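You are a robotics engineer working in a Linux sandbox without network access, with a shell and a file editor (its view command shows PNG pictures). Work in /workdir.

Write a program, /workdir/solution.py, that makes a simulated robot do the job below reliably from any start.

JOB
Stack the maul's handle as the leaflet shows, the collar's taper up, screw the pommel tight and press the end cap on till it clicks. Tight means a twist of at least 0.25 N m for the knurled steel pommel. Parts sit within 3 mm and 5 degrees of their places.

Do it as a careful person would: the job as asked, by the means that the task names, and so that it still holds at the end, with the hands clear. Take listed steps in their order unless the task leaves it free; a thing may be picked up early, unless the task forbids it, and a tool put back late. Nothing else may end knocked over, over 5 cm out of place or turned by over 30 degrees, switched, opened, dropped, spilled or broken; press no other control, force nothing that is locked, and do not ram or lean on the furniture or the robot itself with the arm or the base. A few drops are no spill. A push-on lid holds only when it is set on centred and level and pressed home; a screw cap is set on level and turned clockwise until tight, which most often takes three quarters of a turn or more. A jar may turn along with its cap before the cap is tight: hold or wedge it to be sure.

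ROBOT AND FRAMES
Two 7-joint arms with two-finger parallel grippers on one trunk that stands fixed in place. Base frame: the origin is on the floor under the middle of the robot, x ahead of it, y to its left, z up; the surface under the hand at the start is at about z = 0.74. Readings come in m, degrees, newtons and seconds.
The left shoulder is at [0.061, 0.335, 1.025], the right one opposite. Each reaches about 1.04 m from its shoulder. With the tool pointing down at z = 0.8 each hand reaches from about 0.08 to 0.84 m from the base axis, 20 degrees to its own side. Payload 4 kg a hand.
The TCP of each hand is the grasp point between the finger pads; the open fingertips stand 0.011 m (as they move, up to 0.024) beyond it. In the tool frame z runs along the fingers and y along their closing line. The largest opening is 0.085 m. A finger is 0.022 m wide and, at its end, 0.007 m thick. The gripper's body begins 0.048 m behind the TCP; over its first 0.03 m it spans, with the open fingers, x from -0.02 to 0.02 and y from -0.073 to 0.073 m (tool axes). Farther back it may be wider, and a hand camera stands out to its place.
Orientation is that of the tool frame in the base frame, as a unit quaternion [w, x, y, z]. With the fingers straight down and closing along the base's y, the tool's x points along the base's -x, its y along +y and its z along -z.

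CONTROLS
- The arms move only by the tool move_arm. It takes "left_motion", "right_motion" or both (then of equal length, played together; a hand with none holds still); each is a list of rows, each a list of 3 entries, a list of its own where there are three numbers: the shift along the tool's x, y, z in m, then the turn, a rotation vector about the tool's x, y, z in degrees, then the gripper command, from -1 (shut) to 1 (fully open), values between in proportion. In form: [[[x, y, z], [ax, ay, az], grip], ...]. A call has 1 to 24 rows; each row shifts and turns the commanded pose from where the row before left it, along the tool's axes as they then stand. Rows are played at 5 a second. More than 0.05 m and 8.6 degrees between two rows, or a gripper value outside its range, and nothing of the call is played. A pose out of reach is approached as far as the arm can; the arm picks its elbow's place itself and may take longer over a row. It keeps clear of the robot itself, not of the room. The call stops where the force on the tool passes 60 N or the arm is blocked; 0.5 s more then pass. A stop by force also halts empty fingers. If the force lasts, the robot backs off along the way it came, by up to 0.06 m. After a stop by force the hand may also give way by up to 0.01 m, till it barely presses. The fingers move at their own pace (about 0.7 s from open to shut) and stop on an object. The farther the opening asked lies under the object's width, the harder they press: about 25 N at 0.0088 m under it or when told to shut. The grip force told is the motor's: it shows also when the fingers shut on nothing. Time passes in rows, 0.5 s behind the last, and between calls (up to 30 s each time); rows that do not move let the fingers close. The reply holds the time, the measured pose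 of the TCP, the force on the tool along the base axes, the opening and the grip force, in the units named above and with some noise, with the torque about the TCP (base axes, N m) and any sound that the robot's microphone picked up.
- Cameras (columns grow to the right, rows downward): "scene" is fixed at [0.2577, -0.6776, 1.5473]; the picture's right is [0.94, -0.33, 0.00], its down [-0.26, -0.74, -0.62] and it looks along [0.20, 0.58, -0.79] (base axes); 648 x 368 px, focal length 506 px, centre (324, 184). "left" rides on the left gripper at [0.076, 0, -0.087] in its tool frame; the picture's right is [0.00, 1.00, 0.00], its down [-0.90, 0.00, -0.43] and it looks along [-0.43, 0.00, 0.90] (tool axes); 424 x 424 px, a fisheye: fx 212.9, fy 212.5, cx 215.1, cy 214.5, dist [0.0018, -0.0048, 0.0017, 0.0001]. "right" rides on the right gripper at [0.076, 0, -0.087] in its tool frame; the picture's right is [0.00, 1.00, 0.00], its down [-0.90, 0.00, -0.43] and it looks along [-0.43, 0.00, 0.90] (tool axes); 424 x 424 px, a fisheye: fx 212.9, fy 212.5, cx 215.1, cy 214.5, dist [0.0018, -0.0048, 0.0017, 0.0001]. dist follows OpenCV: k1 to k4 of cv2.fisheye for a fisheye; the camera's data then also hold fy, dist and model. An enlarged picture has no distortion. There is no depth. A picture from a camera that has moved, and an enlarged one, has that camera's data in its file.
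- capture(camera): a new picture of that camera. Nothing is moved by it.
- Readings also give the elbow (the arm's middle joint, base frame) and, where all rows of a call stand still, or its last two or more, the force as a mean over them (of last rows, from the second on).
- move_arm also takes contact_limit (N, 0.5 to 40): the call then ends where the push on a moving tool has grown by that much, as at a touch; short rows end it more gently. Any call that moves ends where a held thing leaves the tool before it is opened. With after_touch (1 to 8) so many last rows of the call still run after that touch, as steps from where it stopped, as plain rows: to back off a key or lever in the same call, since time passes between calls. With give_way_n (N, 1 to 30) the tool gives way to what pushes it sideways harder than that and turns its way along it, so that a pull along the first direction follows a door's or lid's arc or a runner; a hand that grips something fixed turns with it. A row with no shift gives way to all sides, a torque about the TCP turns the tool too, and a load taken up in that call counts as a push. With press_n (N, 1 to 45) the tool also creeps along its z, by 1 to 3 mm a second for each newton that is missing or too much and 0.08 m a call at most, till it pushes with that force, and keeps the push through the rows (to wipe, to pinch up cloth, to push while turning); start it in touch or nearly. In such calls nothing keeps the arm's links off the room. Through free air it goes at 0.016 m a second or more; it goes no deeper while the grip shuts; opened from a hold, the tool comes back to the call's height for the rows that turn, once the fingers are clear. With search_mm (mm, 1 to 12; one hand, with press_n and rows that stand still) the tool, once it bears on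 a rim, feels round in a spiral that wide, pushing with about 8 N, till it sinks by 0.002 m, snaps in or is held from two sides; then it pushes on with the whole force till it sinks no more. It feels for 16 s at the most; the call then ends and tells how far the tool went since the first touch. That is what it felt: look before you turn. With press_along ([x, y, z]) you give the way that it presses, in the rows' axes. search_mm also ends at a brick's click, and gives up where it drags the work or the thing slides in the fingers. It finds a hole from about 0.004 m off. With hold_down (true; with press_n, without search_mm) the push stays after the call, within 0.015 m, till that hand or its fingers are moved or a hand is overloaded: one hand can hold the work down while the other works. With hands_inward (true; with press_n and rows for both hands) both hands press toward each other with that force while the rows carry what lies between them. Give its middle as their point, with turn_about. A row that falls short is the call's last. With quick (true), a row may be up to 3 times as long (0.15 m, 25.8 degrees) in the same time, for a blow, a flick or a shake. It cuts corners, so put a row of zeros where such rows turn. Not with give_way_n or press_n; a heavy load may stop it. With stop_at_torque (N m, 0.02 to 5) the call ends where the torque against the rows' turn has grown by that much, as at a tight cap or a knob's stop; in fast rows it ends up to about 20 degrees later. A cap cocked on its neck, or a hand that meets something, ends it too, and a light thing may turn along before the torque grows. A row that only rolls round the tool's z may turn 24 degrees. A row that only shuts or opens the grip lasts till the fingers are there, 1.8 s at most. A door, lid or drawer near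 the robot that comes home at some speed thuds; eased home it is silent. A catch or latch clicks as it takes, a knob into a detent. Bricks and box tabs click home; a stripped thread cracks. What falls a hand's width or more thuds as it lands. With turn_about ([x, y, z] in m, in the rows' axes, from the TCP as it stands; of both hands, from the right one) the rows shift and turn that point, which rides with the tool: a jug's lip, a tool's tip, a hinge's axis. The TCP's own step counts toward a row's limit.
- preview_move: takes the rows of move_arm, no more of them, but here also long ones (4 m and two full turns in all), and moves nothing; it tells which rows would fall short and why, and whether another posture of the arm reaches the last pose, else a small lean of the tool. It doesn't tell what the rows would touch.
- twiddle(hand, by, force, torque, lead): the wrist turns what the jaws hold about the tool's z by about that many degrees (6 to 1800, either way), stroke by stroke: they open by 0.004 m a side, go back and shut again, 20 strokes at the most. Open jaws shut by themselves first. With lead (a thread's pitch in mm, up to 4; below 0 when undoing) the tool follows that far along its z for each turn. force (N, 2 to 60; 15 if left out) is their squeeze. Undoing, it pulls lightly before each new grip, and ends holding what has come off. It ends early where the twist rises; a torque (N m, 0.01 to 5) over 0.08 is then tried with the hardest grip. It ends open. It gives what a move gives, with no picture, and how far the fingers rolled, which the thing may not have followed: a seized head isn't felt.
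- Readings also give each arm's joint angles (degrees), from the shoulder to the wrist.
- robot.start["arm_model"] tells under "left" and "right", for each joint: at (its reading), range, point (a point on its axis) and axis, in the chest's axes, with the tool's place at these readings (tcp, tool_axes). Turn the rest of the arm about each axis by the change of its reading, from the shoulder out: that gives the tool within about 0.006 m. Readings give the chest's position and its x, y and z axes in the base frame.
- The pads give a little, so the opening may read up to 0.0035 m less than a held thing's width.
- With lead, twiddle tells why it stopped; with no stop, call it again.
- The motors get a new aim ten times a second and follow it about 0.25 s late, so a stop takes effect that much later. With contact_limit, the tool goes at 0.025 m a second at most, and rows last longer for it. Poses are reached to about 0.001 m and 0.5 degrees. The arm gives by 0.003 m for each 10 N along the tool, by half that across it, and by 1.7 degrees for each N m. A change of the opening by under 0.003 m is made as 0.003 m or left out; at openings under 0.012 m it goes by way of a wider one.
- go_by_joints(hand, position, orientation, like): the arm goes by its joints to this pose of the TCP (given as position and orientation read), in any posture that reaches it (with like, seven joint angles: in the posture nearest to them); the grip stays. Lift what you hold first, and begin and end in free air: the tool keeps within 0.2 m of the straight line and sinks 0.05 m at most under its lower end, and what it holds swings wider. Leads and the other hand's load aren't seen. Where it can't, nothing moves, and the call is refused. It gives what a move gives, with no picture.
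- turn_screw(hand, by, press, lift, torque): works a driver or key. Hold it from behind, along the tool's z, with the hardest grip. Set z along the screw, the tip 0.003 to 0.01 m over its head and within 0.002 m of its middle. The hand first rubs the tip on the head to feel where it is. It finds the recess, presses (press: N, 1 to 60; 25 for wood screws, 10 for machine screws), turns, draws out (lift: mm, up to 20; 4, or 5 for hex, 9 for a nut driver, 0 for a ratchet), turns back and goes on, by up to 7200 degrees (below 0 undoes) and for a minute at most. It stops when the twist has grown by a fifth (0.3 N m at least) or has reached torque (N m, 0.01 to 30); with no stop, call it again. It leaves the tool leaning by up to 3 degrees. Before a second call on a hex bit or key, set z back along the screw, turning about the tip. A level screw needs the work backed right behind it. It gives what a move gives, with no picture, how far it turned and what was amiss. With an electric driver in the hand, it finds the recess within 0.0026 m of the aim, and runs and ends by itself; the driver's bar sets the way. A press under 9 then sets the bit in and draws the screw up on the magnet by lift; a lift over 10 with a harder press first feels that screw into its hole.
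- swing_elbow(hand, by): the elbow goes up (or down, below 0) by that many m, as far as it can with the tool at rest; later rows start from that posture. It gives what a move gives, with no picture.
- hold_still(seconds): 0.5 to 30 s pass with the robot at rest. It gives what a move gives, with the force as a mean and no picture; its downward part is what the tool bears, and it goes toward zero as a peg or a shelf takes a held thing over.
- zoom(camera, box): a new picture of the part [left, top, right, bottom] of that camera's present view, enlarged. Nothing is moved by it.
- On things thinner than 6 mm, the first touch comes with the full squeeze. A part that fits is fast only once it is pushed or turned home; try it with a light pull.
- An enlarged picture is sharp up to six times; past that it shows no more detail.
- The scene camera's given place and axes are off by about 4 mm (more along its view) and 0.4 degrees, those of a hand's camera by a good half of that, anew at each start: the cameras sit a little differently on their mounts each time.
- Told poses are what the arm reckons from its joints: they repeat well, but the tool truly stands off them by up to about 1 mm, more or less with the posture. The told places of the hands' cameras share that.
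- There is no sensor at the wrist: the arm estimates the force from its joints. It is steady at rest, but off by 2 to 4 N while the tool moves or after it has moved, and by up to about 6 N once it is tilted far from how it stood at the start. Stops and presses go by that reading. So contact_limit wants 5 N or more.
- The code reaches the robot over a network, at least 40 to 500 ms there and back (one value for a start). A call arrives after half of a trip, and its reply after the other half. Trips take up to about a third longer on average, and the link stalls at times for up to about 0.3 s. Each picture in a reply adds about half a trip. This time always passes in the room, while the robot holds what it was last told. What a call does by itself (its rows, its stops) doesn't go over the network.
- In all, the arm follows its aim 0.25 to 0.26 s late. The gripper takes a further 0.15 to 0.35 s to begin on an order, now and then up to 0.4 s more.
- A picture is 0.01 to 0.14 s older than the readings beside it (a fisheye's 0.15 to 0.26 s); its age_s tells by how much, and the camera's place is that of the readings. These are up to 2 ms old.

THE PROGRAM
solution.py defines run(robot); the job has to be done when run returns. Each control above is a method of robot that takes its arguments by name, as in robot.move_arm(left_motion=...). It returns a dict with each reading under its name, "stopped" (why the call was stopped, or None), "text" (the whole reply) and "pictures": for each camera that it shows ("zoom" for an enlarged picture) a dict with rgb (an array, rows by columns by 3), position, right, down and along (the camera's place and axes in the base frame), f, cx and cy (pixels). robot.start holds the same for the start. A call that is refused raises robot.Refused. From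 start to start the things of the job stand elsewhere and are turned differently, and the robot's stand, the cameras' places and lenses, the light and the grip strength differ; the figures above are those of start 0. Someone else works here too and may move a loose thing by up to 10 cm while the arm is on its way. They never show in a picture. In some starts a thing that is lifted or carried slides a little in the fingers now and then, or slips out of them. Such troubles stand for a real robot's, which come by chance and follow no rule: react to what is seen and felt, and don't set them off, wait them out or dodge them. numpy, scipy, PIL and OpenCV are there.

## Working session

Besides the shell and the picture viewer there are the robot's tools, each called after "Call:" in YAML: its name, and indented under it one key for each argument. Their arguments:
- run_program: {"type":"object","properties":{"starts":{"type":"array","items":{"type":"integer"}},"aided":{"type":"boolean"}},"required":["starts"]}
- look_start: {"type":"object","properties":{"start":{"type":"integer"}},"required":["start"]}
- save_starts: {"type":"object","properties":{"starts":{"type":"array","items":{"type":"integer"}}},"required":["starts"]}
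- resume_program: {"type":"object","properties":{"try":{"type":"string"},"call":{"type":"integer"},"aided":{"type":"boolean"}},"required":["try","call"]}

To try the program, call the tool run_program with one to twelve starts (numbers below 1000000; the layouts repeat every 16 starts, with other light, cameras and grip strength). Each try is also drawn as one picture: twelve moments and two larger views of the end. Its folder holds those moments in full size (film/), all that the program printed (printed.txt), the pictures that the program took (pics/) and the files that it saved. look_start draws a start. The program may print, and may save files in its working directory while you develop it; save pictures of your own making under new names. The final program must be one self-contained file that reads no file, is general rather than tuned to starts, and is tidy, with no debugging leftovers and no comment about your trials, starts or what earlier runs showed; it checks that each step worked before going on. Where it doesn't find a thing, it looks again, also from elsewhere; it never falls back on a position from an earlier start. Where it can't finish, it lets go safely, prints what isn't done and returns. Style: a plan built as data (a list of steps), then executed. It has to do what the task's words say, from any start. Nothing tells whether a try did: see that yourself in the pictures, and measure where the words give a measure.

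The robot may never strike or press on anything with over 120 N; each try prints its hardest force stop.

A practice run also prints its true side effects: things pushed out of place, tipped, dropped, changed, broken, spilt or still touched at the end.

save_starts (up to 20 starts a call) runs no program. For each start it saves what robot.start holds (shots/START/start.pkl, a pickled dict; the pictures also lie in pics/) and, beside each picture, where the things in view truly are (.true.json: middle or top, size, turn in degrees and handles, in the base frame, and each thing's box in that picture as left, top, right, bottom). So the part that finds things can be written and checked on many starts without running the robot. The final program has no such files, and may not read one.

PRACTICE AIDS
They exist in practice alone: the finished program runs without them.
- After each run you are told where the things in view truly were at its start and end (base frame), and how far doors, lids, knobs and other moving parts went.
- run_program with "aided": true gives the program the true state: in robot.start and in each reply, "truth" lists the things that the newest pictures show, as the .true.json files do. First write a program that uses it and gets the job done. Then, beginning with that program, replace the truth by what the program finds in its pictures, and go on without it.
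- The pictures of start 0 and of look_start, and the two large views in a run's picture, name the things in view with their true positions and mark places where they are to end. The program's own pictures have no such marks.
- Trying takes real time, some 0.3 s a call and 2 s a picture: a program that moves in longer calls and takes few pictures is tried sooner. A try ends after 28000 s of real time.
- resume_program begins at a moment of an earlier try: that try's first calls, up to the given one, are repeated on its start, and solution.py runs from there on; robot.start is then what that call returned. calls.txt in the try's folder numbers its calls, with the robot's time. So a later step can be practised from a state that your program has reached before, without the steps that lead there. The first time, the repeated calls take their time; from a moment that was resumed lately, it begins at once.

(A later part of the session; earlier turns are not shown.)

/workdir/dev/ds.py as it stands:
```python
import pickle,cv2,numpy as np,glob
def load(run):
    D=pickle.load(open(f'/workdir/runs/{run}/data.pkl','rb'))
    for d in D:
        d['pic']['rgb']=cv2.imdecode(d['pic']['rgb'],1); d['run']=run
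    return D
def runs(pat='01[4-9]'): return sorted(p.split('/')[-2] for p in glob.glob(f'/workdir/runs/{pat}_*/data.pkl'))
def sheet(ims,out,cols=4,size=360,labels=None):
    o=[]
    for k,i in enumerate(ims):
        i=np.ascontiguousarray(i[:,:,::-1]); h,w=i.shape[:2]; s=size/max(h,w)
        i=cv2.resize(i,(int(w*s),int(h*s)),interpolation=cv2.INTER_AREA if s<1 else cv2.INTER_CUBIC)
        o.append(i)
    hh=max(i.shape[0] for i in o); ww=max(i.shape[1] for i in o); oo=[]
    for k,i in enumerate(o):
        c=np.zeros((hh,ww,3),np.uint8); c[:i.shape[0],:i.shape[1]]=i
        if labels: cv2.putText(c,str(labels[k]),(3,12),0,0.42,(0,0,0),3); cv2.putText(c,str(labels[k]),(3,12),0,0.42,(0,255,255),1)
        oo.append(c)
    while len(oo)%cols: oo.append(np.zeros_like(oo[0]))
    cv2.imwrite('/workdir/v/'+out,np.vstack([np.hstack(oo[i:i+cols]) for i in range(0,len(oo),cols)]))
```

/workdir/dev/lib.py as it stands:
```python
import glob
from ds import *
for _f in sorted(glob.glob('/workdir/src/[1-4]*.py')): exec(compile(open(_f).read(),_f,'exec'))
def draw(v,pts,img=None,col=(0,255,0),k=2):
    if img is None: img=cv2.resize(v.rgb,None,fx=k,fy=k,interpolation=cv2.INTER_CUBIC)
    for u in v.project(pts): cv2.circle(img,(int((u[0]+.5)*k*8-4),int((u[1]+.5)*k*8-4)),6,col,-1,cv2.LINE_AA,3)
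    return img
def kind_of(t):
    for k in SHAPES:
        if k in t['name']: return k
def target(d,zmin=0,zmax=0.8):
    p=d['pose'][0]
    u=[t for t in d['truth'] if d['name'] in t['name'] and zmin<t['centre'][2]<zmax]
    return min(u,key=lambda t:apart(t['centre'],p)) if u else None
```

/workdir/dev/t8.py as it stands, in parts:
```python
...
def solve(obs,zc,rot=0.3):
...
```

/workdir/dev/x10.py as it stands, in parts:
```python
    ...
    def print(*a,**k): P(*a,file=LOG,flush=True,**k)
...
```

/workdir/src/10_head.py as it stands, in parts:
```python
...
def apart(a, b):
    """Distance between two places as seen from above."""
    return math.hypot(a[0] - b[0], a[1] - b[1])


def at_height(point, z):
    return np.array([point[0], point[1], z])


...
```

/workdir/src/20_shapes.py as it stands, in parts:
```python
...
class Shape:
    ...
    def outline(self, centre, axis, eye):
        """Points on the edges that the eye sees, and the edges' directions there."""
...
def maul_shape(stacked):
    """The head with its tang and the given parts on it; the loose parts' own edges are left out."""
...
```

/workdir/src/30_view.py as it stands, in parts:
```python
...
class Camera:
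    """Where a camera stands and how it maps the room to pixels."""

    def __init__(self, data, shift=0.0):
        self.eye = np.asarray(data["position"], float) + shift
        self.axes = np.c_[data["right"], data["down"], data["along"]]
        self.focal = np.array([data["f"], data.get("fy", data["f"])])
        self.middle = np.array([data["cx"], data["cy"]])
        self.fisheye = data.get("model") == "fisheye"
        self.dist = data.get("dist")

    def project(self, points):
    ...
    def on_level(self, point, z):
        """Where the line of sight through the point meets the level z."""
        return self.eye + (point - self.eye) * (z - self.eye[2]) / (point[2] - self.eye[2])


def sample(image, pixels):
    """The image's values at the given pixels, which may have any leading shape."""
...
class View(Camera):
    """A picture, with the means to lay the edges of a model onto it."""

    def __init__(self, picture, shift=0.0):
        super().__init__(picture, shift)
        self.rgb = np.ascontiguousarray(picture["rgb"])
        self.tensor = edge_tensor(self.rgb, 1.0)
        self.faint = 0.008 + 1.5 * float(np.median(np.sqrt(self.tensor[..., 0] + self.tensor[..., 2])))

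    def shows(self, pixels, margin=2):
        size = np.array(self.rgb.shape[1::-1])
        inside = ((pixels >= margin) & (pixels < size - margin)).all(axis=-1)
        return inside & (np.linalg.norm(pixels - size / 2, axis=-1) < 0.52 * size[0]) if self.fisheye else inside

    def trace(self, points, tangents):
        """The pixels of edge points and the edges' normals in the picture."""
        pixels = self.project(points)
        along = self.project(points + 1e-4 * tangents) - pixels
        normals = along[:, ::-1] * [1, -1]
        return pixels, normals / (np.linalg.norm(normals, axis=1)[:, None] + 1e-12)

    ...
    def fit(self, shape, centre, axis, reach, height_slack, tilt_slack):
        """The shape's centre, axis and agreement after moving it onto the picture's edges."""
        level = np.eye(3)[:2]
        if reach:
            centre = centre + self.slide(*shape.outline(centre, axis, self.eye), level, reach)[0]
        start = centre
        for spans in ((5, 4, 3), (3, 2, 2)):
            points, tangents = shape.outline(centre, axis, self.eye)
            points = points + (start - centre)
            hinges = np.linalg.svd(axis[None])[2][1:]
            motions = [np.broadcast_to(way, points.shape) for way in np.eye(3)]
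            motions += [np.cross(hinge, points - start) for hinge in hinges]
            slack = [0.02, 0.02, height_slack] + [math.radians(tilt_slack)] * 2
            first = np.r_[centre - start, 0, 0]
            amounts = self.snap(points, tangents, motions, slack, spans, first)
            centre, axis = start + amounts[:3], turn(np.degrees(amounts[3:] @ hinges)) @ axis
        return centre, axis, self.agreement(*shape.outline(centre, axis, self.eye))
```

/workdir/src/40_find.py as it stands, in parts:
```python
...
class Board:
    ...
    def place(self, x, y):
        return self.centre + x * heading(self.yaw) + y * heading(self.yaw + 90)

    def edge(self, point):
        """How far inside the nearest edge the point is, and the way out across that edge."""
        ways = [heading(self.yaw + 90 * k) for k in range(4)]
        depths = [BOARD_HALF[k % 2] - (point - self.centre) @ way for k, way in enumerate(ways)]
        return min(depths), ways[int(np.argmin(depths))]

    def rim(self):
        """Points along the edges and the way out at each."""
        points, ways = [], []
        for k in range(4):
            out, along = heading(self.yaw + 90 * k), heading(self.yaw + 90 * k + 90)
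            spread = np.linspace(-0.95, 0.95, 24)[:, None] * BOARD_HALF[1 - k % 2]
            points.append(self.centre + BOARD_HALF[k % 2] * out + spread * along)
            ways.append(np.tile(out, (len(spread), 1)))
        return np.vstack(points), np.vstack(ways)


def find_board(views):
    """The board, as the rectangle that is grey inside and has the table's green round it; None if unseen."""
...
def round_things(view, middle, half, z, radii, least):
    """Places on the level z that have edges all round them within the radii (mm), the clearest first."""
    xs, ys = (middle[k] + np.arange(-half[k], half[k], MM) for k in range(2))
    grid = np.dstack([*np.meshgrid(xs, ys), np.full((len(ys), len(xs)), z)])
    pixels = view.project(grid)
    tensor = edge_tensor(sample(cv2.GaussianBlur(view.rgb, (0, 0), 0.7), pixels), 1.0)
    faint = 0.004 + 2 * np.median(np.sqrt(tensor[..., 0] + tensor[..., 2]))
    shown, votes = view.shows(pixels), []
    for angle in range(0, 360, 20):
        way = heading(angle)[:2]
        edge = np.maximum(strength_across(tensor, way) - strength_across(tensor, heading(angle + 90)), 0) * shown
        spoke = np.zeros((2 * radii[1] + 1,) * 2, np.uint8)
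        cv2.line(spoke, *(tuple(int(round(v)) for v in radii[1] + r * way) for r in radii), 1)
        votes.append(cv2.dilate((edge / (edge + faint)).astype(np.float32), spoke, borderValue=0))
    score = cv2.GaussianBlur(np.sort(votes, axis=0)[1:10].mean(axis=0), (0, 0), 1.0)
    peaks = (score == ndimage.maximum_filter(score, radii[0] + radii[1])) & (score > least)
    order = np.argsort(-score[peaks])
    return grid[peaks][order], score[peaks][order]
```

View /workdir/v/a.png

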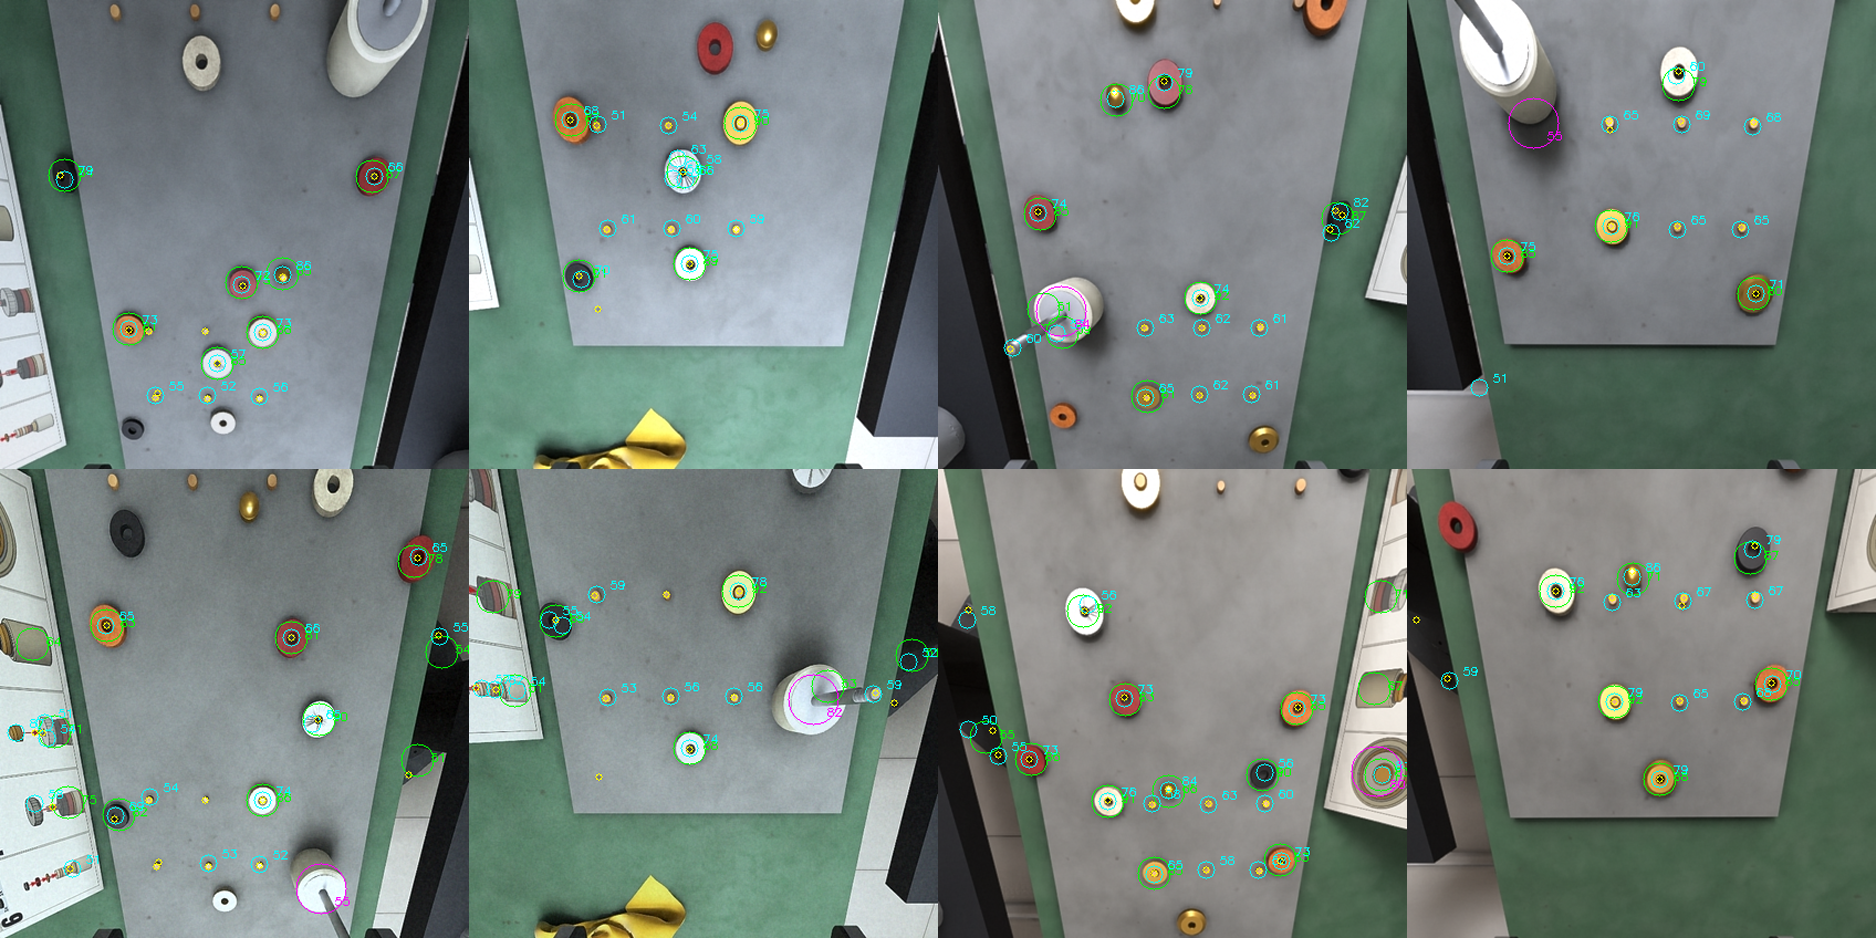

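```bash
cd /workdir/dev; cat > t11.py <<'E'
from lib import *
def circle(c,a,r,z,n=40):
    u,w=np.linalg.svd(a[None])[2][1:]; t=np.linspace(0,6.283,n,endpoint=False)[:,None]
    return c+a*z+r*(np.cos(t)*u+np.sin(t)*w)
F=[]
for r in runs('01[45]'):
    for d in load(r):
        if d['tag']!='hover': continue
        t=target(d)
        if t is None or t['tilt']>1 or apart(t['centre'],d['pose'][0])>0.005: continue
        v=View(d['pic']); k=d['name']; S=SHAPES[k]; c,a,s=v.fit(S,np.array(t['centre']),UP,0.006,0.003,0.3)
        top=np.median(sample(v.rgb,v.project(np.vstack([circle(c,a,f*S.radius,S.height/2) for f in((.5,.6,.7) if k!='cap' else (.3,.5,.7))]))),0)
        bg=np.median(sample(v.rgb,v.project(circle(c,a,0.033,-S.height/2))),0)
        hole=np.median(sample(v.rgb,v.project(circle(c,a,0.002,S.height/2))),0)
        ag={}
        for kk,SS in SHAPES.items():
            if kk=='cream': continue
            c0=c+UP*((S.height-SS.height)/2*0); c0=v.on_level(c,(0.762 if kk=='shim' else .754)+SS.height/2)
            ag[kk]=v.fit(SS,c0,UP,0.004,0.001,0.3)[2]
        F.append((k,r,top,bg,hole,ag))
pickle.dump(F,open('feat.pkl','wb'))
import matplotlib; matplotlib.use('Agg'); import matplotlib.pyplot as plt
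fig,ax=plt.subplots(1,3,figsize=(18,6))
col=dict(collar='y',black='k',red='r',orange='orange',cream='c',shim='g',pommel='b',cap='m')
for k,r,top,bg,hole,ag in F:
    l=np.log(top+8)-np.log(bg+8); h=np.log(hole+8)-np.log(bg+8); m='x' if top.max()>250 else 'o'
    ax[0].plot(l[0]-l[1],l[1]-l[2],m,color=col[k]); ax[1].plot(l.max(),l[0]-l[2],m,color=col[k]); ax[2].plot(h.mean(),h[0]-h[2],m,color=col[k])
ax[0].set_xlabel('r-g');ax[0].set_ylabel('g-b');ax[1].set_xlabel('max');ax[1].set_ylabel('r-b');ax[2].set_xlabel('hole');ax[2].set_ylabel('r-b')
plt.tight_layout(); plt.savefig('../v/a.png',dpi=90)
for k in SHAPES:
    kk='orange' if k=='cream' else k
    print(k,'own',np.round(np.percentile([f[5][kk] for f in F if f[0]==k],[0,50]),2),{o:round(min(f[5][kk]-f[5][o] for f in F if f[0]==k),2) for o in F[0][5] if o!=kk})
E
python t11.py 2>&1 | tail -12
```

```text
Traceback (most recent call last):
  File "/workdir/dev/t11.py", line 22, in <module>
    import matplotlib; matplotlib.use('Agg'); import matplotlib.pyplot as plt
    ^^^^^^^^^^^^^^^^^
ModuleNotFoundError: No module named 'matplotlib'
```

View /workdir/v/a.png

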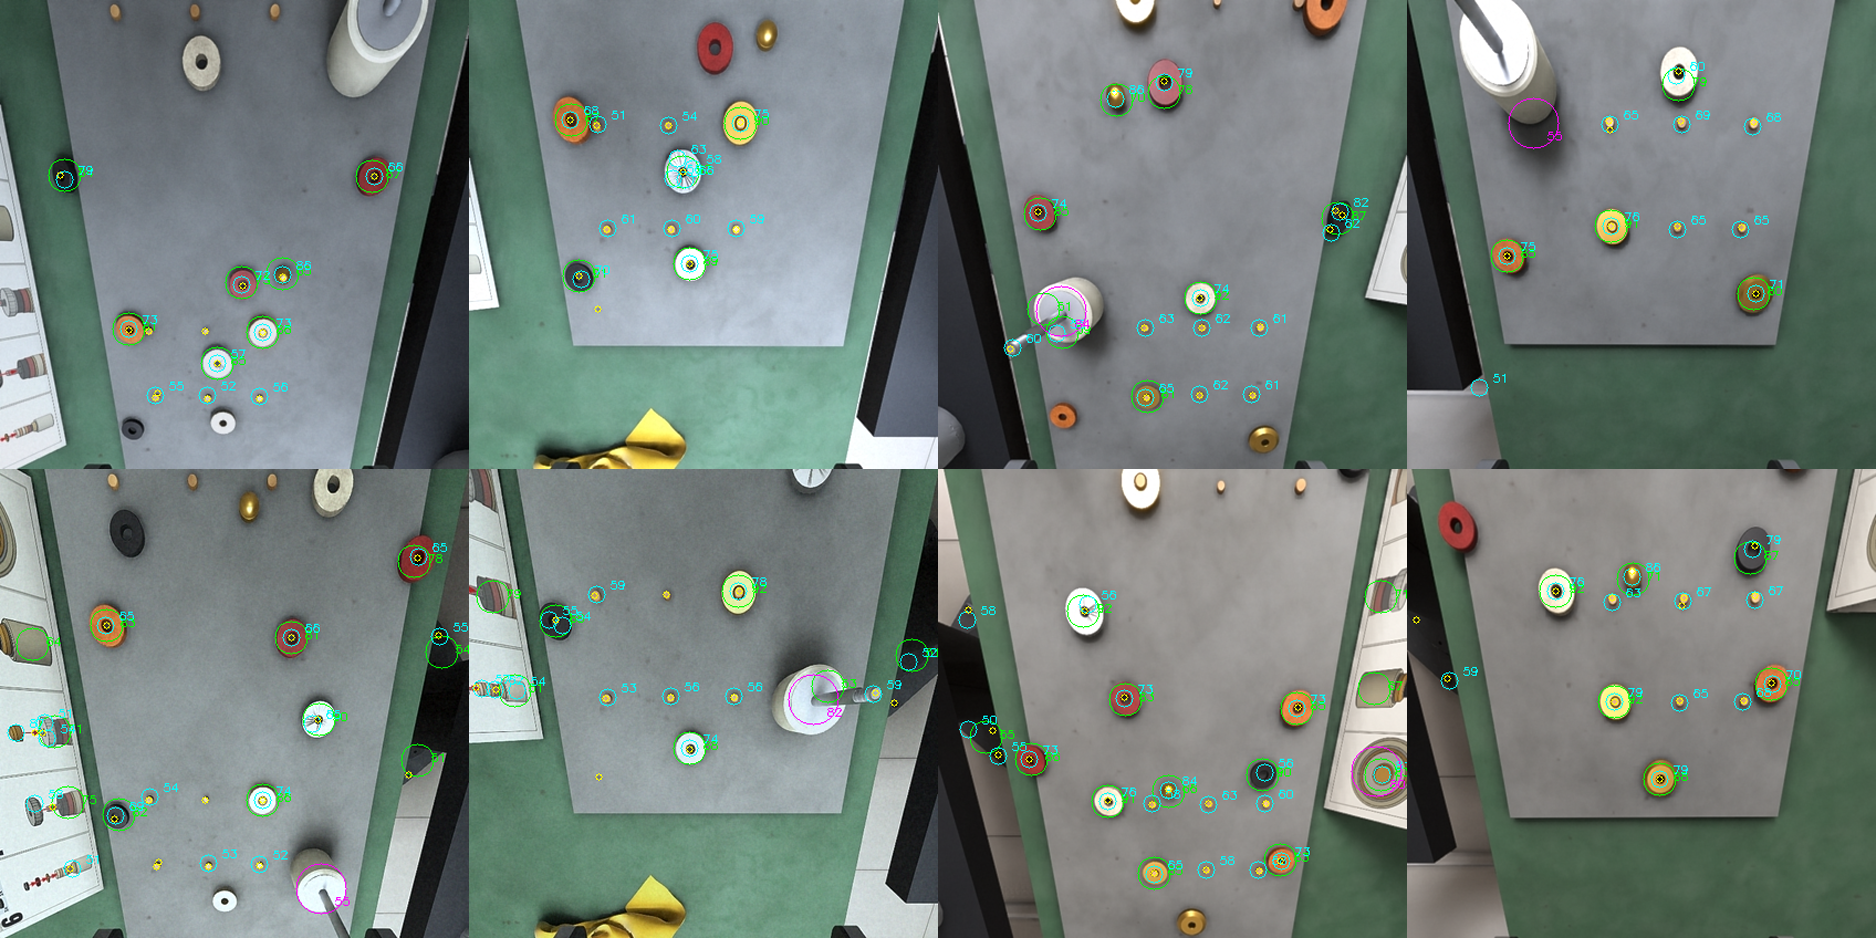

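```bash
cd /workdir/dev; cat > t12.py <<'E'
from lib import *
F=pickle.load(open('feat.pkl','rb'))
for k in SHAPES:
    kk='orange' if k=='cream' else k
    print(k,'own',np.round(np.percentile([f[5][kk] for f in F if f[0]==k],[0,50]),2),{o:round(min(f[5][kk]-f[5][o] for f in F if f[0]==k),2) for o in F[0][5] if o!=kk})
for k in SHAPES:
    X=[]
    for kk,r,top,bg,hole,ag in F:
        if kk!=k: continue
        l=np.log(top+8)-np.log(bg+8); h=np.log(hole+8)-np.log(bg+8)
        X.append([l[0]-l[1],l[1]-l[2],l.max(),(l[0]-l[1])/max(l[0]-l[2],.1),h.mean(),h[0]-h[2],top.max()])
    print('%-7s'%k,len(X),' | '.join('%5.2f %5.2f %5.2f'%tuple(np.percentile(x,[0,50,100])) for x in np.array(X).T))
E
echo "cols: r-g | g-b | max | hue | hole | hole r-b | peak"; python t12.py
```

```text
cols: r-g | g-b | max | hue | hole | hole r-b | peak
collar own [0.56 0.58] {'black': -0.02, 'red': -0.03, 'orange': 0.26, 'shim': -0.02, 'pommel': 0.24, 'cap': 0.33}
black own [0.54 0.77] {'collar': 0.3, 'red': 0.09, 'orange': 0.24, 'shim': 0.21, 'pommel': 0.29, 'cap': 0.32}
red own [0.58 0.76] {'collar': 0.26, 'black': -0.14, 'orange': 0.28, 'shim': 0.16, 'pommel': 0.32, 'cap': 0.32}
orange own [0.51 0.79] {'collar': 0.06, 'black': 0.13, 'red': -0.13, 'shim': -0.1, 'pommel': 0.2, 'cap': 0.28}
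cream own [0.77 0.86] {'collar': 0.43, 'black': 0.42, 'red': 0.23, 'shim': 0.02, 'pommel': 0.38, 'cap': 0.51}
shim own [0.63 0.74] {'collar': 0.23, 'black': 0.31, 'red': 0.03, 'orange': 0.09, 'pommel': 0.35, 'cap': 0.41}
pommel own [0.73 0.79] {'collar': 0.44, 'black': 0.42, 'red': 0.39, 'orange': 0.23, 'shim': 0.34, 'cap': 0.46}
cap own [0.6  0.76] {'collar': 0.49, 'black': 0.43, 'red': 0.43, 'orange': 0.48, 'shim': 0.41, 'pommel': 0.47}
collar  10  0.25  0.29  0.35 |  0.73  0.76  0.89 |  0.02  0.37  0.63 |  0.25  0.28  0.29 | -1.10 -0.93 -0.74 |  0.76  0.80  0.86 | 85.00 137.00 167.00
black   20 -0.05  0.03  0.23 | -0.21 -0.05  0.03 | -1.09 -0.28  0.18 | -0.53  0.27  2.29 | -2.04 -1.19 -0.73 | -0.14 -0.01  0.12 | 35.00 84.50 177.00
red     20  0.38  0.87  1.17 | -0.08  0.00  0.07 |  0.03  0.21  0.48 |  0.93  1.00  1.15 | -2.09 -1.20 -0.32 | -0.01  0.26  0.71 | 88.00 136.25 215.00
orange  20  0.30  0.56  0.60 |  0.19  0.62  0.72 |  0.39  0.46  0.60 |  0.45  0.49  0.63 | -1.94 -1.05 -0.77 |  0.26  0.60  0.86 | 137.00 180.50 252.00
cream   21  0.00  0.06  0.07 |  0.02  0.09  0.13 |  0.50  0.62  0.78 |  0.01  0.36  0.61 | -1.47 -1.13 -0.38 |  0.05  0.24  0.37 | 141.50 225.00 255.00
shim    20 -0.00  0.27  0.33 | -0.02  0.74  0.89 | -0.17  0.42  0.90 | -0.02  0.26  0.45 | -0.56  0.24  0.43 |  0.36  0.64  0.70 | 74.00 157.50 255.00
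pommel  12 -0.01  0.03  0.08 | -0.01  0.02  0.09 |  0.32  0.87  1.20 | -0.05  0.28  0.46 | -1.25 -0.70 -0.54 | -0.03  0.02  0.30 | 151.00 255.00 255.00
cap     10  0.25  0.28  0.30 |  0.69  0.72  0.79 | -0.04  0.13  0.43 |  0.25  0.27  0.30 | -0.36  0.44  0.70 |  0.18  0.69  1.05 | 116.50 138.50 180.50
```

```bash
cd /workdir/dev; cat > t13.py <<'E'
from lib import *
import json
SH={'L':np.array([0.061,0.335,1.025]),'R':np.array([0.061,-0.335,1.025])}
for s in range(16):
    T={}
    for f in glob.glob(f'/workdir/shots/{s}/pics/*.true.json'):
        J=json.load(open(f)); J=J if isinstance(J,list) else J.get('things',J)
        for t in J:
            if 'centre' in t: T[t['name'],tuple(t['centre'])]=t
    T=list(T.values()); H=[t for t in T if 'head' in t['name']][0]['centre']; bd=[t for t in T if 'board' in t['name']][0]['centre']
    d=lambda a,p,z:round(float(np.linalg.norm(at_height(p,z+0.31)-SH[a])),2)
    ok=[a for a in SH if d(a,H,1.01)<0.71]
    bad=[(kind_of(t),t['centre'][:2],d('L',t['centre'],.78),d('R',t['centre'],.78)) for t in T if kind_of(t) and not any(0.27<d(a,t['centre'],.78)<0.70 for a in ok)]
    lf=[(round(t['centre'][0]-bd[0]-.17,3),t['yaw'],t['size'],t['tilt']) for t in T if 'leaflet' in t['name']]
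    print(s,H[:2],d('L',H,1.01),d('R',H,1.01),bad,lf if s in(0,12,8) else lf[0][:2] if lf else '')
E
python t13.py; python - <<'E'
import pickle
s=pickle.load(open('/workdir/shots/0/start.pkl','rb'))
print(s.keys()); m=s['arm_model']['left']; print(m)
print({k:v for k,v in s['pictures']['left'].items() if k!='rgb'})
E
```

```text
0 [0.428, -0.022] 0.59 0.57 [] []
1 [0.399, -0.207] 0.7 0.47 [] (0.141, -88.0)
2 [0.297, -0.147] 0.61 0.42 [] (0.172, -93.0)
3 [0.343, 0.147] 0.45 0.63 [] 
4 [0.257, 0.223] 0.37 0.66 [] 
5 [0.516, -0.108] 0.7 0.59 [('orange', [0.731, 0.034], 0.74, 0.77)] 
6 [0.284, -0.054] 0.54 0.46 [] (0.186, -86.0)
7 [0.541, 0.027] 0.64 0.67 [] 
8 [0.528, -0.025] 0.66 0.63 [] []
9 [0.468, 0.116] 0.55 0.68 [] 
10 [0.414, 0.161] 0.49 0.68 [] 
11 [0.363, 0.069] 0.5 0.58 [] 
12 [0.355, 0.2] 0.44 0.68 [] []
13 [0.478, -0.001] 0.61 0.61 [] 
14 [0.51, 0.069] 0.6 0.67 [] 
15 [0.481, -0.046] 0.64 0.59 [] 
dict_keys(['stopped', 'text', 'clock', 'left_position', 'left_orientation', 'left_ft_force', 'left_moment', 'left_opening', 'left_finger_force', 'left_joint angles', 'left_elbow', 'right_position', 'right_orientation', 'right_ft_force', 'right_moment', 'right_opening', 'right_finger_force', 'right_joint angles', 'right_elbow', 'chest position', 'chest axes', 'pictures', 'arm_model'])
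{'at': [14.32, 20.6, -24.46, 71.85, 8.39, 89.27, 142.51], 'range': [[-175.0, 175.0], [-126.0, 126.0], [-175.0, 175.0], [2.0, 145.0], [-175.0, 175.0], [-117.0, 117.0], [-175.0, 175.0]], 'point': [[0.06, 0.33, -0.1284], [0.0613, 0.3352, 0.0], [0.1346, 0.3231, 0.1969], [0.2025, 0.2998, 0.3948], [0.364, 0.1679, 0.3931], [0.448, 0.1033, 0.3917], [0.4479, 0.1032, 0.2243]], 'axis': [[0.0, 0.0, -1.0], [0.2474, 0.9689, 0.0], [0.3409, -0.087, 0.9361], [0.6007, 0.7861, -0.1457], [0.7933, -0.6087, -0.0128], [0.6087, 0.7934, 0.0003], [0.0002, 0.0002, -1.0]], 'slides': [False, False, False, False, False, False, False], 'tcp': [0.4479, 0.1032, 0.0822], 'tool_axes': [[-1.0, 0.0, -0.0002], [0.0, 1.0, 0.0002], [0.0002, 0.0002, -1.0]]}
{'position': array([0.3725, 0.1031, 1.1943]), 'right': array([-3.0e-04,  1.0e+00,  1.1e-03]), 'down': array([ 9.024e-01, -2.000e-04,  4.309e-01]), 'along': array([ 0.4309,  0.0012, -0.9024]), 'f': 212.9, 'cx': 215.1, 'cy': 214.5, 'fy': 212.5, 'dist': array([ 0.0018, -0.0048,  0.0017,  0.0001]), 'model': 'fisheye', 'age_s': 0.184}
```

```bash
cd /workdir; cat > src/10_head.py <<'E'
"""Assembles the leather-handled maul: stacks the handle, screws the pommel tight and presses the cap on.

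Things are found by laying models of their edges onto the hand cameras' pictures.
Lengths are in metres and angles in degrees unless a name says otherwise.
"""
import math
from collections import Counter
from dataclasses import dataclass, field
from itertools import product
from typing import Callable

import cv2
import numpy as np
from scipy import ndimage
from scipy.spatial.transform import Rotation

HANDLE = ("collar", "black", "red", "shim", "orange", "cream", "orange", "cream", "shim", "red", "black")

MM = 0.001
UP = np.array([0.0, 0.0, 1.0])
TABLE_Z = 0.740
BOARD_Z = 0.754
BOARD_HALF = np.array([0.17, 0.36])
SHIM_RISE = 0.008
HEAD_RADIUS = 0.029
HEAD_HEIGHT = 0.072
TANG_HEIGHT = 0.193
THREAD_PITCH_MM = 1.25

HOVER_Z = 0.83
TRAVEL_Z = 1.0
SURVEY_Z = 1.09
TRIES = 8


class Setback(Exception):
    """Something went wrong that a fresh look and another try may mend."""


class Unfinished(Exception):
    """The job can't be taken further."""


def unit(vector):
    return np.asarray(vector, float) / np.linalg.norm(vector)


def apart(a, b):
    """Distance between two places as seen from above."""
    return math.hypot(a[0] - b[0], a[1] - b[1])


def at_height(point, z):
    return np.array([point[0], point[1], z])


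def heading(degrees):
    return np.array([math.cos(math.radians(degrees)), math.sin(math.radians(degrees)), 0.0])


def bearing(vector):
    return math.degrees(math.atan2(vector[1], vector[0]))


def turn(vector_degrees):
    return Rotation.from_rotvec(vector_degrees, degrees=True).as_matrix()


def turn_of(matrix):
    return Rotation.from_matrix(matrix).as_rotvec(degrees=True)


def tilt_of(axis):
    return math.degrees(math.acos(np.clip(axis[2], -1.0, 1.0)))


def circle(centre, radius, axis=UP, count=24):
    angles = np.linspace(0, 2 * np.pi, count, endpoint=False)
    return centre + radius * np.c_[np.cos(angles), np.sin(angles)] @ np.linalg.svd(axis[None])[2][1:]


E
python - <<'E'
s=open('/workdir/src/30_view.py').read()
s=s.replace('''    def __init__(self, data, shift=0.0):
        self.eye = np.asarray(data["position"], float) + shift
        self.axes = np.c_[data["right"], data["down"], data["along"]]
''','''    def __init__(self, data, correction=np.zeros(6)):
        axes = np.c_[data["right"], data["down"], data["along"]]
        self.eye = data["position"] + axes @ correction[:3]
        self.axes = axes @ turn(correction[3:])
''').replace('''    def __init__(self, picture, shift=0.0):
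        super().__init__(picture, shift)''','''    def __init__(self, picture, correction=np.zeros(6)):
        super().__init__(picture, correction)''')
s=s.replace('''    def trace(self, points''','''    def colour(self, points):
        """The logarithms of the typical red, green and blue at the points."""
        return np.log(np.median(sample(self.rgb, self.project(points)), axis=0) + 8.0)

    def trace(self, points''')
s=s.replace('''        for spans in ((5, 4, 3), (3, 2, 2)):
''','''        for spans in [(10, 7, 5)] * (tilt_slack > 3) + [(5, 4, 3), (3, 2, 2)]:
''')
s=s.rstrip('\n')+'''


def camera_correction(sightings, z):
    """The shift and turn, in its own axes, that makes a camera see one upright maul in all the sightings.

    Each sighting is a view with the maul's centre and axis in it; z is the centre's true height.
    Also gives the largest misfit that is left."""
    rows, misfits = [], []
    for (view, centre, axis), rise in product(sightings, (-0.03, 0.09)):
        point = centre + rise * axis
        rows.append(np.c_[view.axes, np.radians(np.cross(view.axes.T, point - view.eye).T), -np.eye(3)[:, :2]])
        misfits.append((z + rise) * UP - point)
    rows, misfits = np.vstack(rows), np.concatenate(misfits)
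    stiffness = np.diag([0.1] * 3 + [0.001] * 3 + [0.0] * 2) ** 2
    solution = np.linalg.solve(rows.T @ rows + stiffness, rows.T @ misfits)
    return solution[:6], np.abs(rows @ solution - misfits).max()


'''
open('/workdir/src/30_view.py','w').write(s)
s=open('/workdir/src/40_find.py').read()
s=s.replace('''    def rim(self):
        """Points''','''    def level(self, point):
        return BOARD_Z if self.edge(point)[0] > 0 else TABLE_Z

    def rim(self, count=24):
        """Points''').replace("np.linspace(-0.95, 0.95, 24)","np.linspace(-0.98, 0.98, count)").replace("len(spread)","count")
s=s.replace('''    order = np.argsort(-score[peaks])
    return grid[peaks][order], score[peaks][order]
''','''    return list(grid[peaks][np.argsort(-score[peaks])])
''')
s+='''

@dataclass(eq=False)
class Part:
    """A loose part; its votes add up how well each kind has matched it in all pictures."""
    kind: str
    centre: np.ndarray
    axis: np.ndarray
    votes: Counter = field(default_factory=Counter)

    @property
    def shape(self):
        return SHAPES[self.kind]

    @property
    def sure(self):
        rival = max((vote for kind, vote in self.votes.items() if kind != self.kind), default=0.0)
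        return self.votes[self.kind] - rival > 0.15


def kinds_by_colour(view, face, surround, grey):
    """The kinds of part that the colour at the face's points allows; grey is the board's colour."""
    colour = view.colour(face)
    red, green, blue = colour - grey
    warmth, light = red - blue, colour.max() - view.colour(surround).max()
    hue = (red - green) / max(warmth, 0.1)
    brass = hue < 0.45 and (warmth > 0.25 or colour.max() > math.log(250))
    allowed = {
        "collar": brass,
        "shim": brass,
        "cap": brass,
        "red": warmth > 0.2 and hue > 0.76,
        "orange": warmth > 0.25 and 0.34 < hue <= 0.76,
        "cream": warmth < 0.35 and light > 0.15,
        "black": warmth < 0.28 and light < 0.45,
        "pommel": warmth < 0.35,
    }
    return [kind for kind in SHAPES if allowed[kind]]


def resting_fit(view, kind, spot, board):
    """Centre, axis and agreement of a part of that kind lying near the spot, flat or else propped up."""
    shape, (depth, out) = SHAPES[kind], board.edge(spot)
    levels = [BOARD_Z] * int(depth > -0.012) + [TABLE_Z] * int(depth < 0)
    levels += [BOARD_Z + SHIM_RISE] * int(kind == "shim" and depth > 0)
    flat = max((view.fit(shape, view.on_level(spot, level + shape.height / 2), UP, 0.009, 0.0007, 0.5)
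                for level in levels), key=lambda fit: fit[2])
    guesses = []
    if -0.03 < depth < 0.008:
        guesses += [(BOARD_Z, tilt * np.cross(UP, out)) for tilt in (28, 40, 52)]
    if flat[2] < 0.55:
        guesses += [(levels[0] + shape.height / 2 + 0.004, 18 * heading(way)) for way in range(0, 360, 60)]
    fits = [view.fit(shape, view.on_level(spot, z), turn(tilt) @ UP, 0.011, 0.002, 10) for z, tilt in guesses]
    return max([flat] + [fit for fit in fits if tilt_of(fit[1]) > 5 and fit[2] > flat[2] + 0.05],
               key=lambda fit: fit[2])


def identify(view, spot, small, board, grey, earlier=None):
    """The part that the view shows at the spot, or None; earlier is what was known of it."""
    face = np.vstack([circle(spot, radius * MM) for radius in ((3, 5, 6) if small else (8, 10, 12))])
    kinds = [kind for kind in kinds_by_colour(view, face, circle(spot, 0.032), grey) if (kind == "cap") == small]
    fits = {kind: resting_fit(view, kind, spot, board) for kind in kinds}
    fits = {kind: fit for kind, fit in fits.items() if fit[2] > 0.42}
    if not fits:
        return None
    votes = Counter(earlier.votes if earlier else {})
    for kind, (centre, axis, agreement) in fits.items():
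        shape = SHAPES[kind]
        length = len(shape.outline(centre, axis, view.eye)[0]) * shape.radius / 12
        votes[kind] += (agreement - 0.3) * length / 0.2
    kind = max(fits, key=votes.get)
    return Part(kind, *fits[kind][:2], votes)


'''
open('/workdir/src/40_find.py','w').write(s)
E
cd dev; cat > t14.py <<'E'
from lib import *
import time,sys
bad=[];lab=[];st={}
for r in runs('01[45]')[int(sys.argv[1])::2]:
    D=load(r); raw={d['arm']:View(d['pic']) for d in D if d['tag']=='raw'}; b=find_board(list(raw.values()))
    grey={a:v.colour(np.array([b.place(x,y) for x in np.linspace(-.15,.15,9) for y in np.linspace(0,.33,9)*(1 if a=='left' else -1)])) for a,v in raw.items()}
    for d in D:
        if d['tag']!='hover': continue
        t=target(d)
        if t is None or apart(t['centre'],d['pose'][0])>0.016: continue
        v=View(d['pic']); c=np.array(t['centre']); t0=time.time(); small=d['name']=='cap'
        C=round_things(v,c,(0.04,0.04),0.763,(7,11) if small else (13,20),0.5)
        C=[q for q in C if apart(q,c)<0.02]
        p=identify(v,C[0],small,b,grey[d['arm']]) if C else None
        ok=p and p.kind==d['name'] and p.sure and abs(tilt_of(p.axis)-t['tilt'])<5 and np.linalg.norm(p.centre-c)<0.006
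        if p: st.setdefault(d['name'],[]).append(p.votes[d['name']])
        if not ok or t['tilt']>3:
            print(r[4:],d['name'],t['tilt'],len(C),'%.1fs'%(time.time()-t0),p and (p.kind,round(tilt_of(p.axis)),((p.centre-c)*1000).round().tolist(),{k:round(x,2) for k,x in p.votes.items()}))
            bad.append(draw(v,p.shape.outline(p.centre,p.axis,v.eye)[0]) if p else v.rgb); lab.append(r[9:]+d['name'])
print({k:np.round([min(x),np.median(x)],2).tolist() for k,x in st.items()})
sheet(bad[:12],'a%s.png'%sys.argv[1],6,300,lab)
E
python t14.py 0 > /tmp/o0 & python t14.py 1 >/tmp/o1; wait; cat /tmp/o0 /tmp/o1
```

```text
start19 orange 48 1 0.2s ('orange', 50, [1.0, 0.0, -2.0], {'orange': np.float64(0.51)})
start100 black 42 1 0.4s ('black', 40, [0.0, -2.0, 0.0], {'black': np.float64(0.41)})
start103 collar 0 1 0.1s ('collar', 0, [-1.0, -5.0, -0.0], {'collar': np.float64(0.47), 'shim': np.float64(0.36)})
start103 shim 0 1 0.3s ('shim', 1, [1.0, 4.0, -6.0], {'collar': np.float64(0.37), 'shim': np.float64(0.49)})
start105 black 0 1 0.3s None
start105 orange 0 1 0.1s ('orange', 8, [-1.0, -2.0, 1.0], {'orange': np.float64(0.17)})
start105 cream 0 1 0.4s ('shim', 1, [-0.0, 0.0, 4.0], {'cream': np.float64(0.26), 'shim': np.float64(0.43)})
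start105 shim 0 1 0.2s ('shim', 1, [-4.0, 1.0, -6.0], {'collar': np.float64(0.26), 'shim': np.float64(0.51)})
start105 pommel 15 1 0.3s ('pommel', 17, [-3.0, -1.0, -3.0], {'pommel': np.float64(0.29)})
start105 cap 0 1 0.2s ('cap', 7, [-1.0, -2.0, 3.0], {'cap': np.float64(0.13)})
{'collar': [0.46, 0.48], 'black': [0.4, 0.45], 'red': [0.17, 0.48], 'shim': [0.34, 0.44], 'orange': [0.17, 0.53], 'cream': [0.26, 0.59], 'pommel': [0.29, 0.51], 'cap': [0.13, 0.22]}
start21 orange 48 1 0.2s ('orange', 50, [1.0, -2.0, 0.0], {'orange': np.float64(0.58)})
start21 orange 12 1 0.1s ('orange', 10, [1.0, -2.0, -2.0], {'orange': np.float64(0.56)})
start21 orange 12 1 0.1s ('orange', 11, [1.0, -1.0, 1.0], {'orange': np.float64(0.55)})
start21 shim 0 1 0.3s ('shim', 1, [-1.0, -0.0, 1.0], {'cream': np.float64(0.38), 'shim': np.float64(0.48)})
start21 red 52 0 0.0s None
start102 collar 0 1 0.1s ('collar', 0, [2.0, 3.0, -0.0], {'collar': np.float64(0.48), 'shim': np.float64(0.35)})
start104 shim 0 1 0.6s ('shim', 1, [0.0, 2.0, 1.0], {'collar': np.float64(0.21), 'cream': np.float64(0.41), 'shim': np.float64(0.49)})
start104 black 51 1 0.5s ('black', 53, [0.0, 0.0, -1.0], {'black': np.float64(0.32)})
start106 collar 0 1 0.1s ('collar', 1, [2.0, 1.0, -1.0], {'collar': np.float64(0.48), 'shim': np.float64(0.37)})
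start108 shim 0 2 0.3s ('cream', 20, [-2.0, 1.0, -1.0], {'cream': np.float64(0.18), 'pommel': np.float64(0.14)})
{'collar': [0.48, 0.48], 'black': [0.32, 0.48], 'red': [0.43, 0.49], 'shim': [0.0, 0.46], 'orange': [0.46, 0.55], 'cream': [0.58, 0.63], 'pommel': [0.54, 0.57], 'cap': [0.19, 0.22]}
```

```bash
cd /workdir; cat > src/50_arm.py <<'E'
# ---------------------------------------------------------------- arms

def tool_axes(yaw, lean=(0.0, 0.0, 0.0)):
    """The tool's axes when it points down, is turned by the yaw and then leans about its own axes."""
    return turn(yaw * UP) @ np.diag([-1.0, 1.0, -1.0]) @ turn(lean)


def tip_length(opening):
    """How far the fingertips stand beyond the TCP."""
    return math.sqrt(0.0575 ** 2 - (opening / 2 - 0.0055) ** 2) - 0.033


def hand_clearance(position, axes, width, opening, balls):
    """The least gap between balls (x, y, z, radius) and the hand whose fingers close from the opening to the width."""
    tip, outer = tip_length(width), opening / 2 + 0.009
    # Each box: x from, x to, |y| from, |y| to, z from, z to, rounding.
    boxes = np.array([[-0.011, 0.011, width / 2, outer, -0.03, tip, 0.0],
                      [-0.02, 0.02, 0.0, outer + 0.028, -0.085, -0.015, 0.0],
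                      [-0.055, 0.098, 0.0, 0.018, -0.12, -0.085, 0.0],
                      [0.0, 0.079, 0.0, 0.046, -0.165, -0.14, 0.0],
                      [0.0, 0.0, 0.0, 0.0, -0.3, -0.09, 0.042]])
    local = (balls[:, :3] - position) @ axes
    local[:, 1] = np.abs(local[:, 1])
    outside = np.maximum(boxes[:, None, 0:6:2] - local, local - boxes[:, None, 1:6:2]).clip(0)
    return (np.linalg.norm(outside, axis=2) - boxes[:, 6:] - balls[:, 3]).min()


class Arm:
    """One arm with its gripper and camera; both arms share the newest readings."""

    WRIST = 0.31
    REACH = (0.27, 0.715)

    def __init__(self, robot, side, readings):
        self.robot, self.side, self.readings = robot, side, readings
        self.sign = 1 if side == "left" else -1
        self.shoulder = np.array([0.061, 0.335 * self.sign, 1.025])
        self.rest_yaw = 180 - 90 * self.sign
        self.lens = robot.start["pictures"][side]
        self.mount = {key: self.axes.T @ self.lens[key] for key in ("right", "down", "along")}
        self.mount_offset = self.axes.T @ (self.lens["position"] - self.position)
        self.correction = np.zeros(6)
        self.grey = np.zeros(3)
        self.grip = 1.0
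        self.parked = False
        self.sounds = []

    @property
    def position(self):
        return np.array(self.readings[self.side + "_position"])

    @property
    def axes(self):
        return Rotation.from_quat(np.roll(self.readings[self.side + "_orientation"], -1)).as_matrix()

    @property
    def opening(self):
        return self.readings[self.side + "_opening"]

    @property
    def yaw(self):
        middle = self.middle_yaw(self.position)
        return middle + (bearing(self.axes[:, 1]) - 90 - middle + 180) % 360 - 180

    @property
    def lean(self):
        return turn_of(tool_axes(self.yaw).T @ self.axes)

    def middle_yaw(self, position):
        """The yaw at which the last joint stands in the middle of its range."""
        return bearing(position - self.shoulder) + 180

    def easy_yaw(self, position, yaw):
        middle = self.middle_yaw(position)
        return float(np.clip(yaw, middle - 100, middle + 100))

    def within_reach(self, position, pointing=-UP):
        """The position, drawn toward or away from the shoulder on its level until the arm reaches it."""
        wrist = position - self.WRIST * pointing - self.shoulder
        near, far = (math.sqrt(max(reach ** 2 - wrist[2] ** 2, 0.01)) for reach in self.REACH)
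        out = math.hypot(wrist[0], wrist[1])
        return position + at_height(wrist, 0.0) * (np.clip(out, near, far) / out - 1)

    def reaches(self, position, pointing=-UP):
        return apart(self.within_reach(position, pointing), position) < MM

    def call(self, control, **arguments):
        reply = getattr(self.robot, control)(**arguments)
        self.readings.update(reply)
        self.sounds.append(str(reply.get("heard", "")))
        self.parked = False
        return reply

    def rows(self, waypoints, step, degrees=7.0):
        """The rows that lead through waypoints (position, yaw, lean), bending the way to stay within reach."""
        position, axes, rows = self.position, self.axes, []
        start = np.r_[position, self.yaw, self.lean]
        for waypoint in waypoints:
            change = np.r_[waypoint] - start
            swing = abs(change[3]) + np.linalg.norm(change[4:])
            count = max(1, math.ceil(np.linalg.norm(change[:3]) / step), math.ceil(swing / degrees))
            for pose in start + np.outer(np.arange(1, count + 1) / count, change):
                next_axes = tool_axes(pose[3], pose[4:])
                shift = self.within_reach(pose[:3], next_axes[:, 2]) - position
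                shift *= min(1.0, 1.2 * step / (np.linalg.norm(shift) + 1e-9))
                rows.append([(axes.T @ shift).tolist(), turn_of(axes.T @ next_axes).tolist(), self.grip])
                position, axes = position + shift, next_axes
            start = start + change
        return rows

    def play(self, rows, **limits):
        """Plays the rows and tells why they were stopped, if they were."""
        for first in range(0, len(rows), 24):
            stopped = self.call("move_arm", **{self.side + "_motion": rows[first:first + 24]}, **limits)["stopped"]
            if stopped:
                return stopped
        return None

    def waypoint(self, position, yaw=None, lean=None):
        return position, self.yaw if yaw is None else yaw, self.lean if lean is None else lean

    def move(self, position, yaw=None, lean=None, via=(), precision=0.005):
        """Goes through free air to the pose, by way of other positions, and makes sure of arriving."""
        goal = self.waypoint(position, yaw, lean)
        target = self.within_reach(position, tool_axes(*goal[1:])[:, 2])
        waypoints = [self.waypoint(via[0])] + [(point, *goal[1:]) for point in via[1:]] if via else []
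        for _ in range(3):
            stopped = self.play(self.rows(waypoints + [goal], 0.04))
            miss, waypoints = np.linalg.norm(self.position - target), []
            if stopped:
                raise Setback(f"the {self.side} arm was stopped: {stopped}")
            if miss < precision or miss > 0.02:
                break
        if miss > 0.005:
            raise Setback(f"the {self.side} arm fell short")

    def feel(self, position, yaw=None, lean=None, limit=6, step=0.005):
        """Goes slowly to the pose and tells whether it got there untouched."""
        return not self.play(self.rows([self.waypoint(position, yaw, lean)], step), contact_limit=limit)

    def rise(self, z=TRAVEL_Z):
        if self.position[2] < z - 0.005:
            self.move(at_height(self.position, z))

    def set_opening(self, opening):
        """Sets the opening that the next rows ask for."""
        self.grip = float(np.clip(opening / 0.085 * 2 - 1, -1, 1))

    def work_fingers(self, opening):
        self.set_opening(opening)
        self.play([[[0.0] * 3, [0.0] * 3, self.grip]])

    def park(self):
        if not self.parked:
            self.move(np.array([0.40, 0.46 * self.sign, 1.08]), 180 - 60 * self.sign, np.zeros(3),
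                      via=[at_height(self.position, max(self.position[2], TRAVEL_Z))], precision=0.005)
            self.parked = True

    def take_posture(self):
        """Goes by the joints to the posture from which the whole board is reached without a twist of the arm."""
        orientation = np.roll(Rotation.from_matrix(tool_axes(180 - 60 * self.sign)).as_quat(), 1)
        for position in ([0.42, 0.30 * self.sign, 1.10], [0.40, 0.42 * self.sign, 1.15]):
            try:
                reply = self.call("go_by_joints", hand=self.side, position=position,
                                  orientation=orientation.tolist(), like=[0, 10, 0, 85, 0, 85, 60])
            except self.robot.Refused:
                continue
            if not reply["stopped"]:
                return True
        return False

    def look(self, points=None):
        """A view from the hand's camera: all it sees, or enlarged round the points."""
        if points is None:
            return View(self.robot.capture(camera=self.side)["pictures"][self.side], self.correction)
        pose = {key: self.axes @ way for key, way in self.mount.items()}
        camera = Camera({**self.lens, **pose, "position": self.position + self.axes @ self.mount_offset})
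        pixels, size = camera.project(points), self.lens["rgb"].shape[0]
        low, high = pixels.min(axis=0).clip(0, size), pixels.max(axis=0).clip(0, size)
        side = int(np.clip((high - low).max(), size / 6 + 1, size))
        left, top = (int(corner) for corner in np.clip((low + high - side) / 2, 0, size - side))
        reply = self.robot.zoom(camera=self.side, box=[left, top, left + side, top + side])
        return View(reply["pictures"]["zoom"], self.correction)


E
cat > src/60_bench.py <<'E'
# ---------------------------------------------------------------- the bench

@dataclass
class Grasp:
    """How to take a part; a direct grasp can go on to the tang without a new grip."""
    arm: Arm
    position: np.ndarray
    yaw: float
    lean: np.ndarray
    opening: float
    direct: bool


class Bench:
    """What is known of the things on the table, and where there is room among them."""

    def __init__(self):
        self.board = None
        self.foot = None
        self.stacked = []
        self.parts = []
        self.pegs = []

    def on_maul(self, height):
        return self.foot + height * UP

    @property
    def stack_height(self):
        return HEAD_HEIGHT + sum(SHAPES[kind].height for kind in self.stacked if kind != "cap")

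    def maul_frame(self):
        """Points that a picture of the whole maul has to take in."""
        return np.vstack([circle(self.foot, 0.042), circle(self.on_maul(TANG_HEIGHT), 0.022)])

    def behind_maul(self, point, eye):
        return any(apart(point + (eye - point) * (self.foot[2] + height - point[2]) / (eye[2] - point[2]), self.foot)
                   < (HEAD_RADIUS if height < HEAD_HEIGHT else 0.017)
                   for height in np.arange(0.01, min(self.stack_height, eye[2] - self.foot[2]), 0.01))

    def tall_things(self):
        """Balls (x, y, z, radius) that fill the maul and line the front of the leaflet behind the board."""
        radii = [(height, HEAD_RADIUS) for height in np.arange(0.0, 0.065, 0.008)]
        radii += [(height, 0.019 if height < self.stack_height else 0.005) for height in np.arange(0.07, 0.2, 0.008)]
        balls = [[*self.on_maul(height), radius] for height, radius in radii]
        balls += [[*self.board.place(BOARD_HALF[0] + 0.065 + 0.4 * rise, y) + rise * UP, 0.02]
                  for rise in np.arange(0.0, 0.26, 0.025) for y in np.arange(-0.45, 0.46, 0.025)]
        return np.array(balls)

    def low_things(self, besides):
        """Balls that fill the pegs and the loose parts other than the given one."""
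        balls = [[*part.centre, part.shape.radius] for part in self.parts if part is not besides]
        balls += [[*peg, 0.005] for peg in self.pegs if apart(peg, besides.centre) > besides.shape.radius]
        return np.array(balls).reshape(-1, 4)

    def fingertip_aim(self, part):
        """Where the middle between the fingertips belongs to take the part."""
        depth, out = self.board.edge(part.centre)
        underside = part.centre[2] - part.shape.height / 2
        aim, floor = part.centre, BOARD_Z
        if depth < -0.0055 and underside < BOARD_Z - 0.003:
            aim, floor = aim + max(0.0, depth + 0.0135) * out, TABLE_Z
        gap = 0.0015 if part.shape.height > 0.005 else 0.0
        return at_height(aim, max(floor + gap, underside - 0.003 - part.shape.radius * np.hypot(*part.axis[:2])))

    def best_grasp(self, part, arms):
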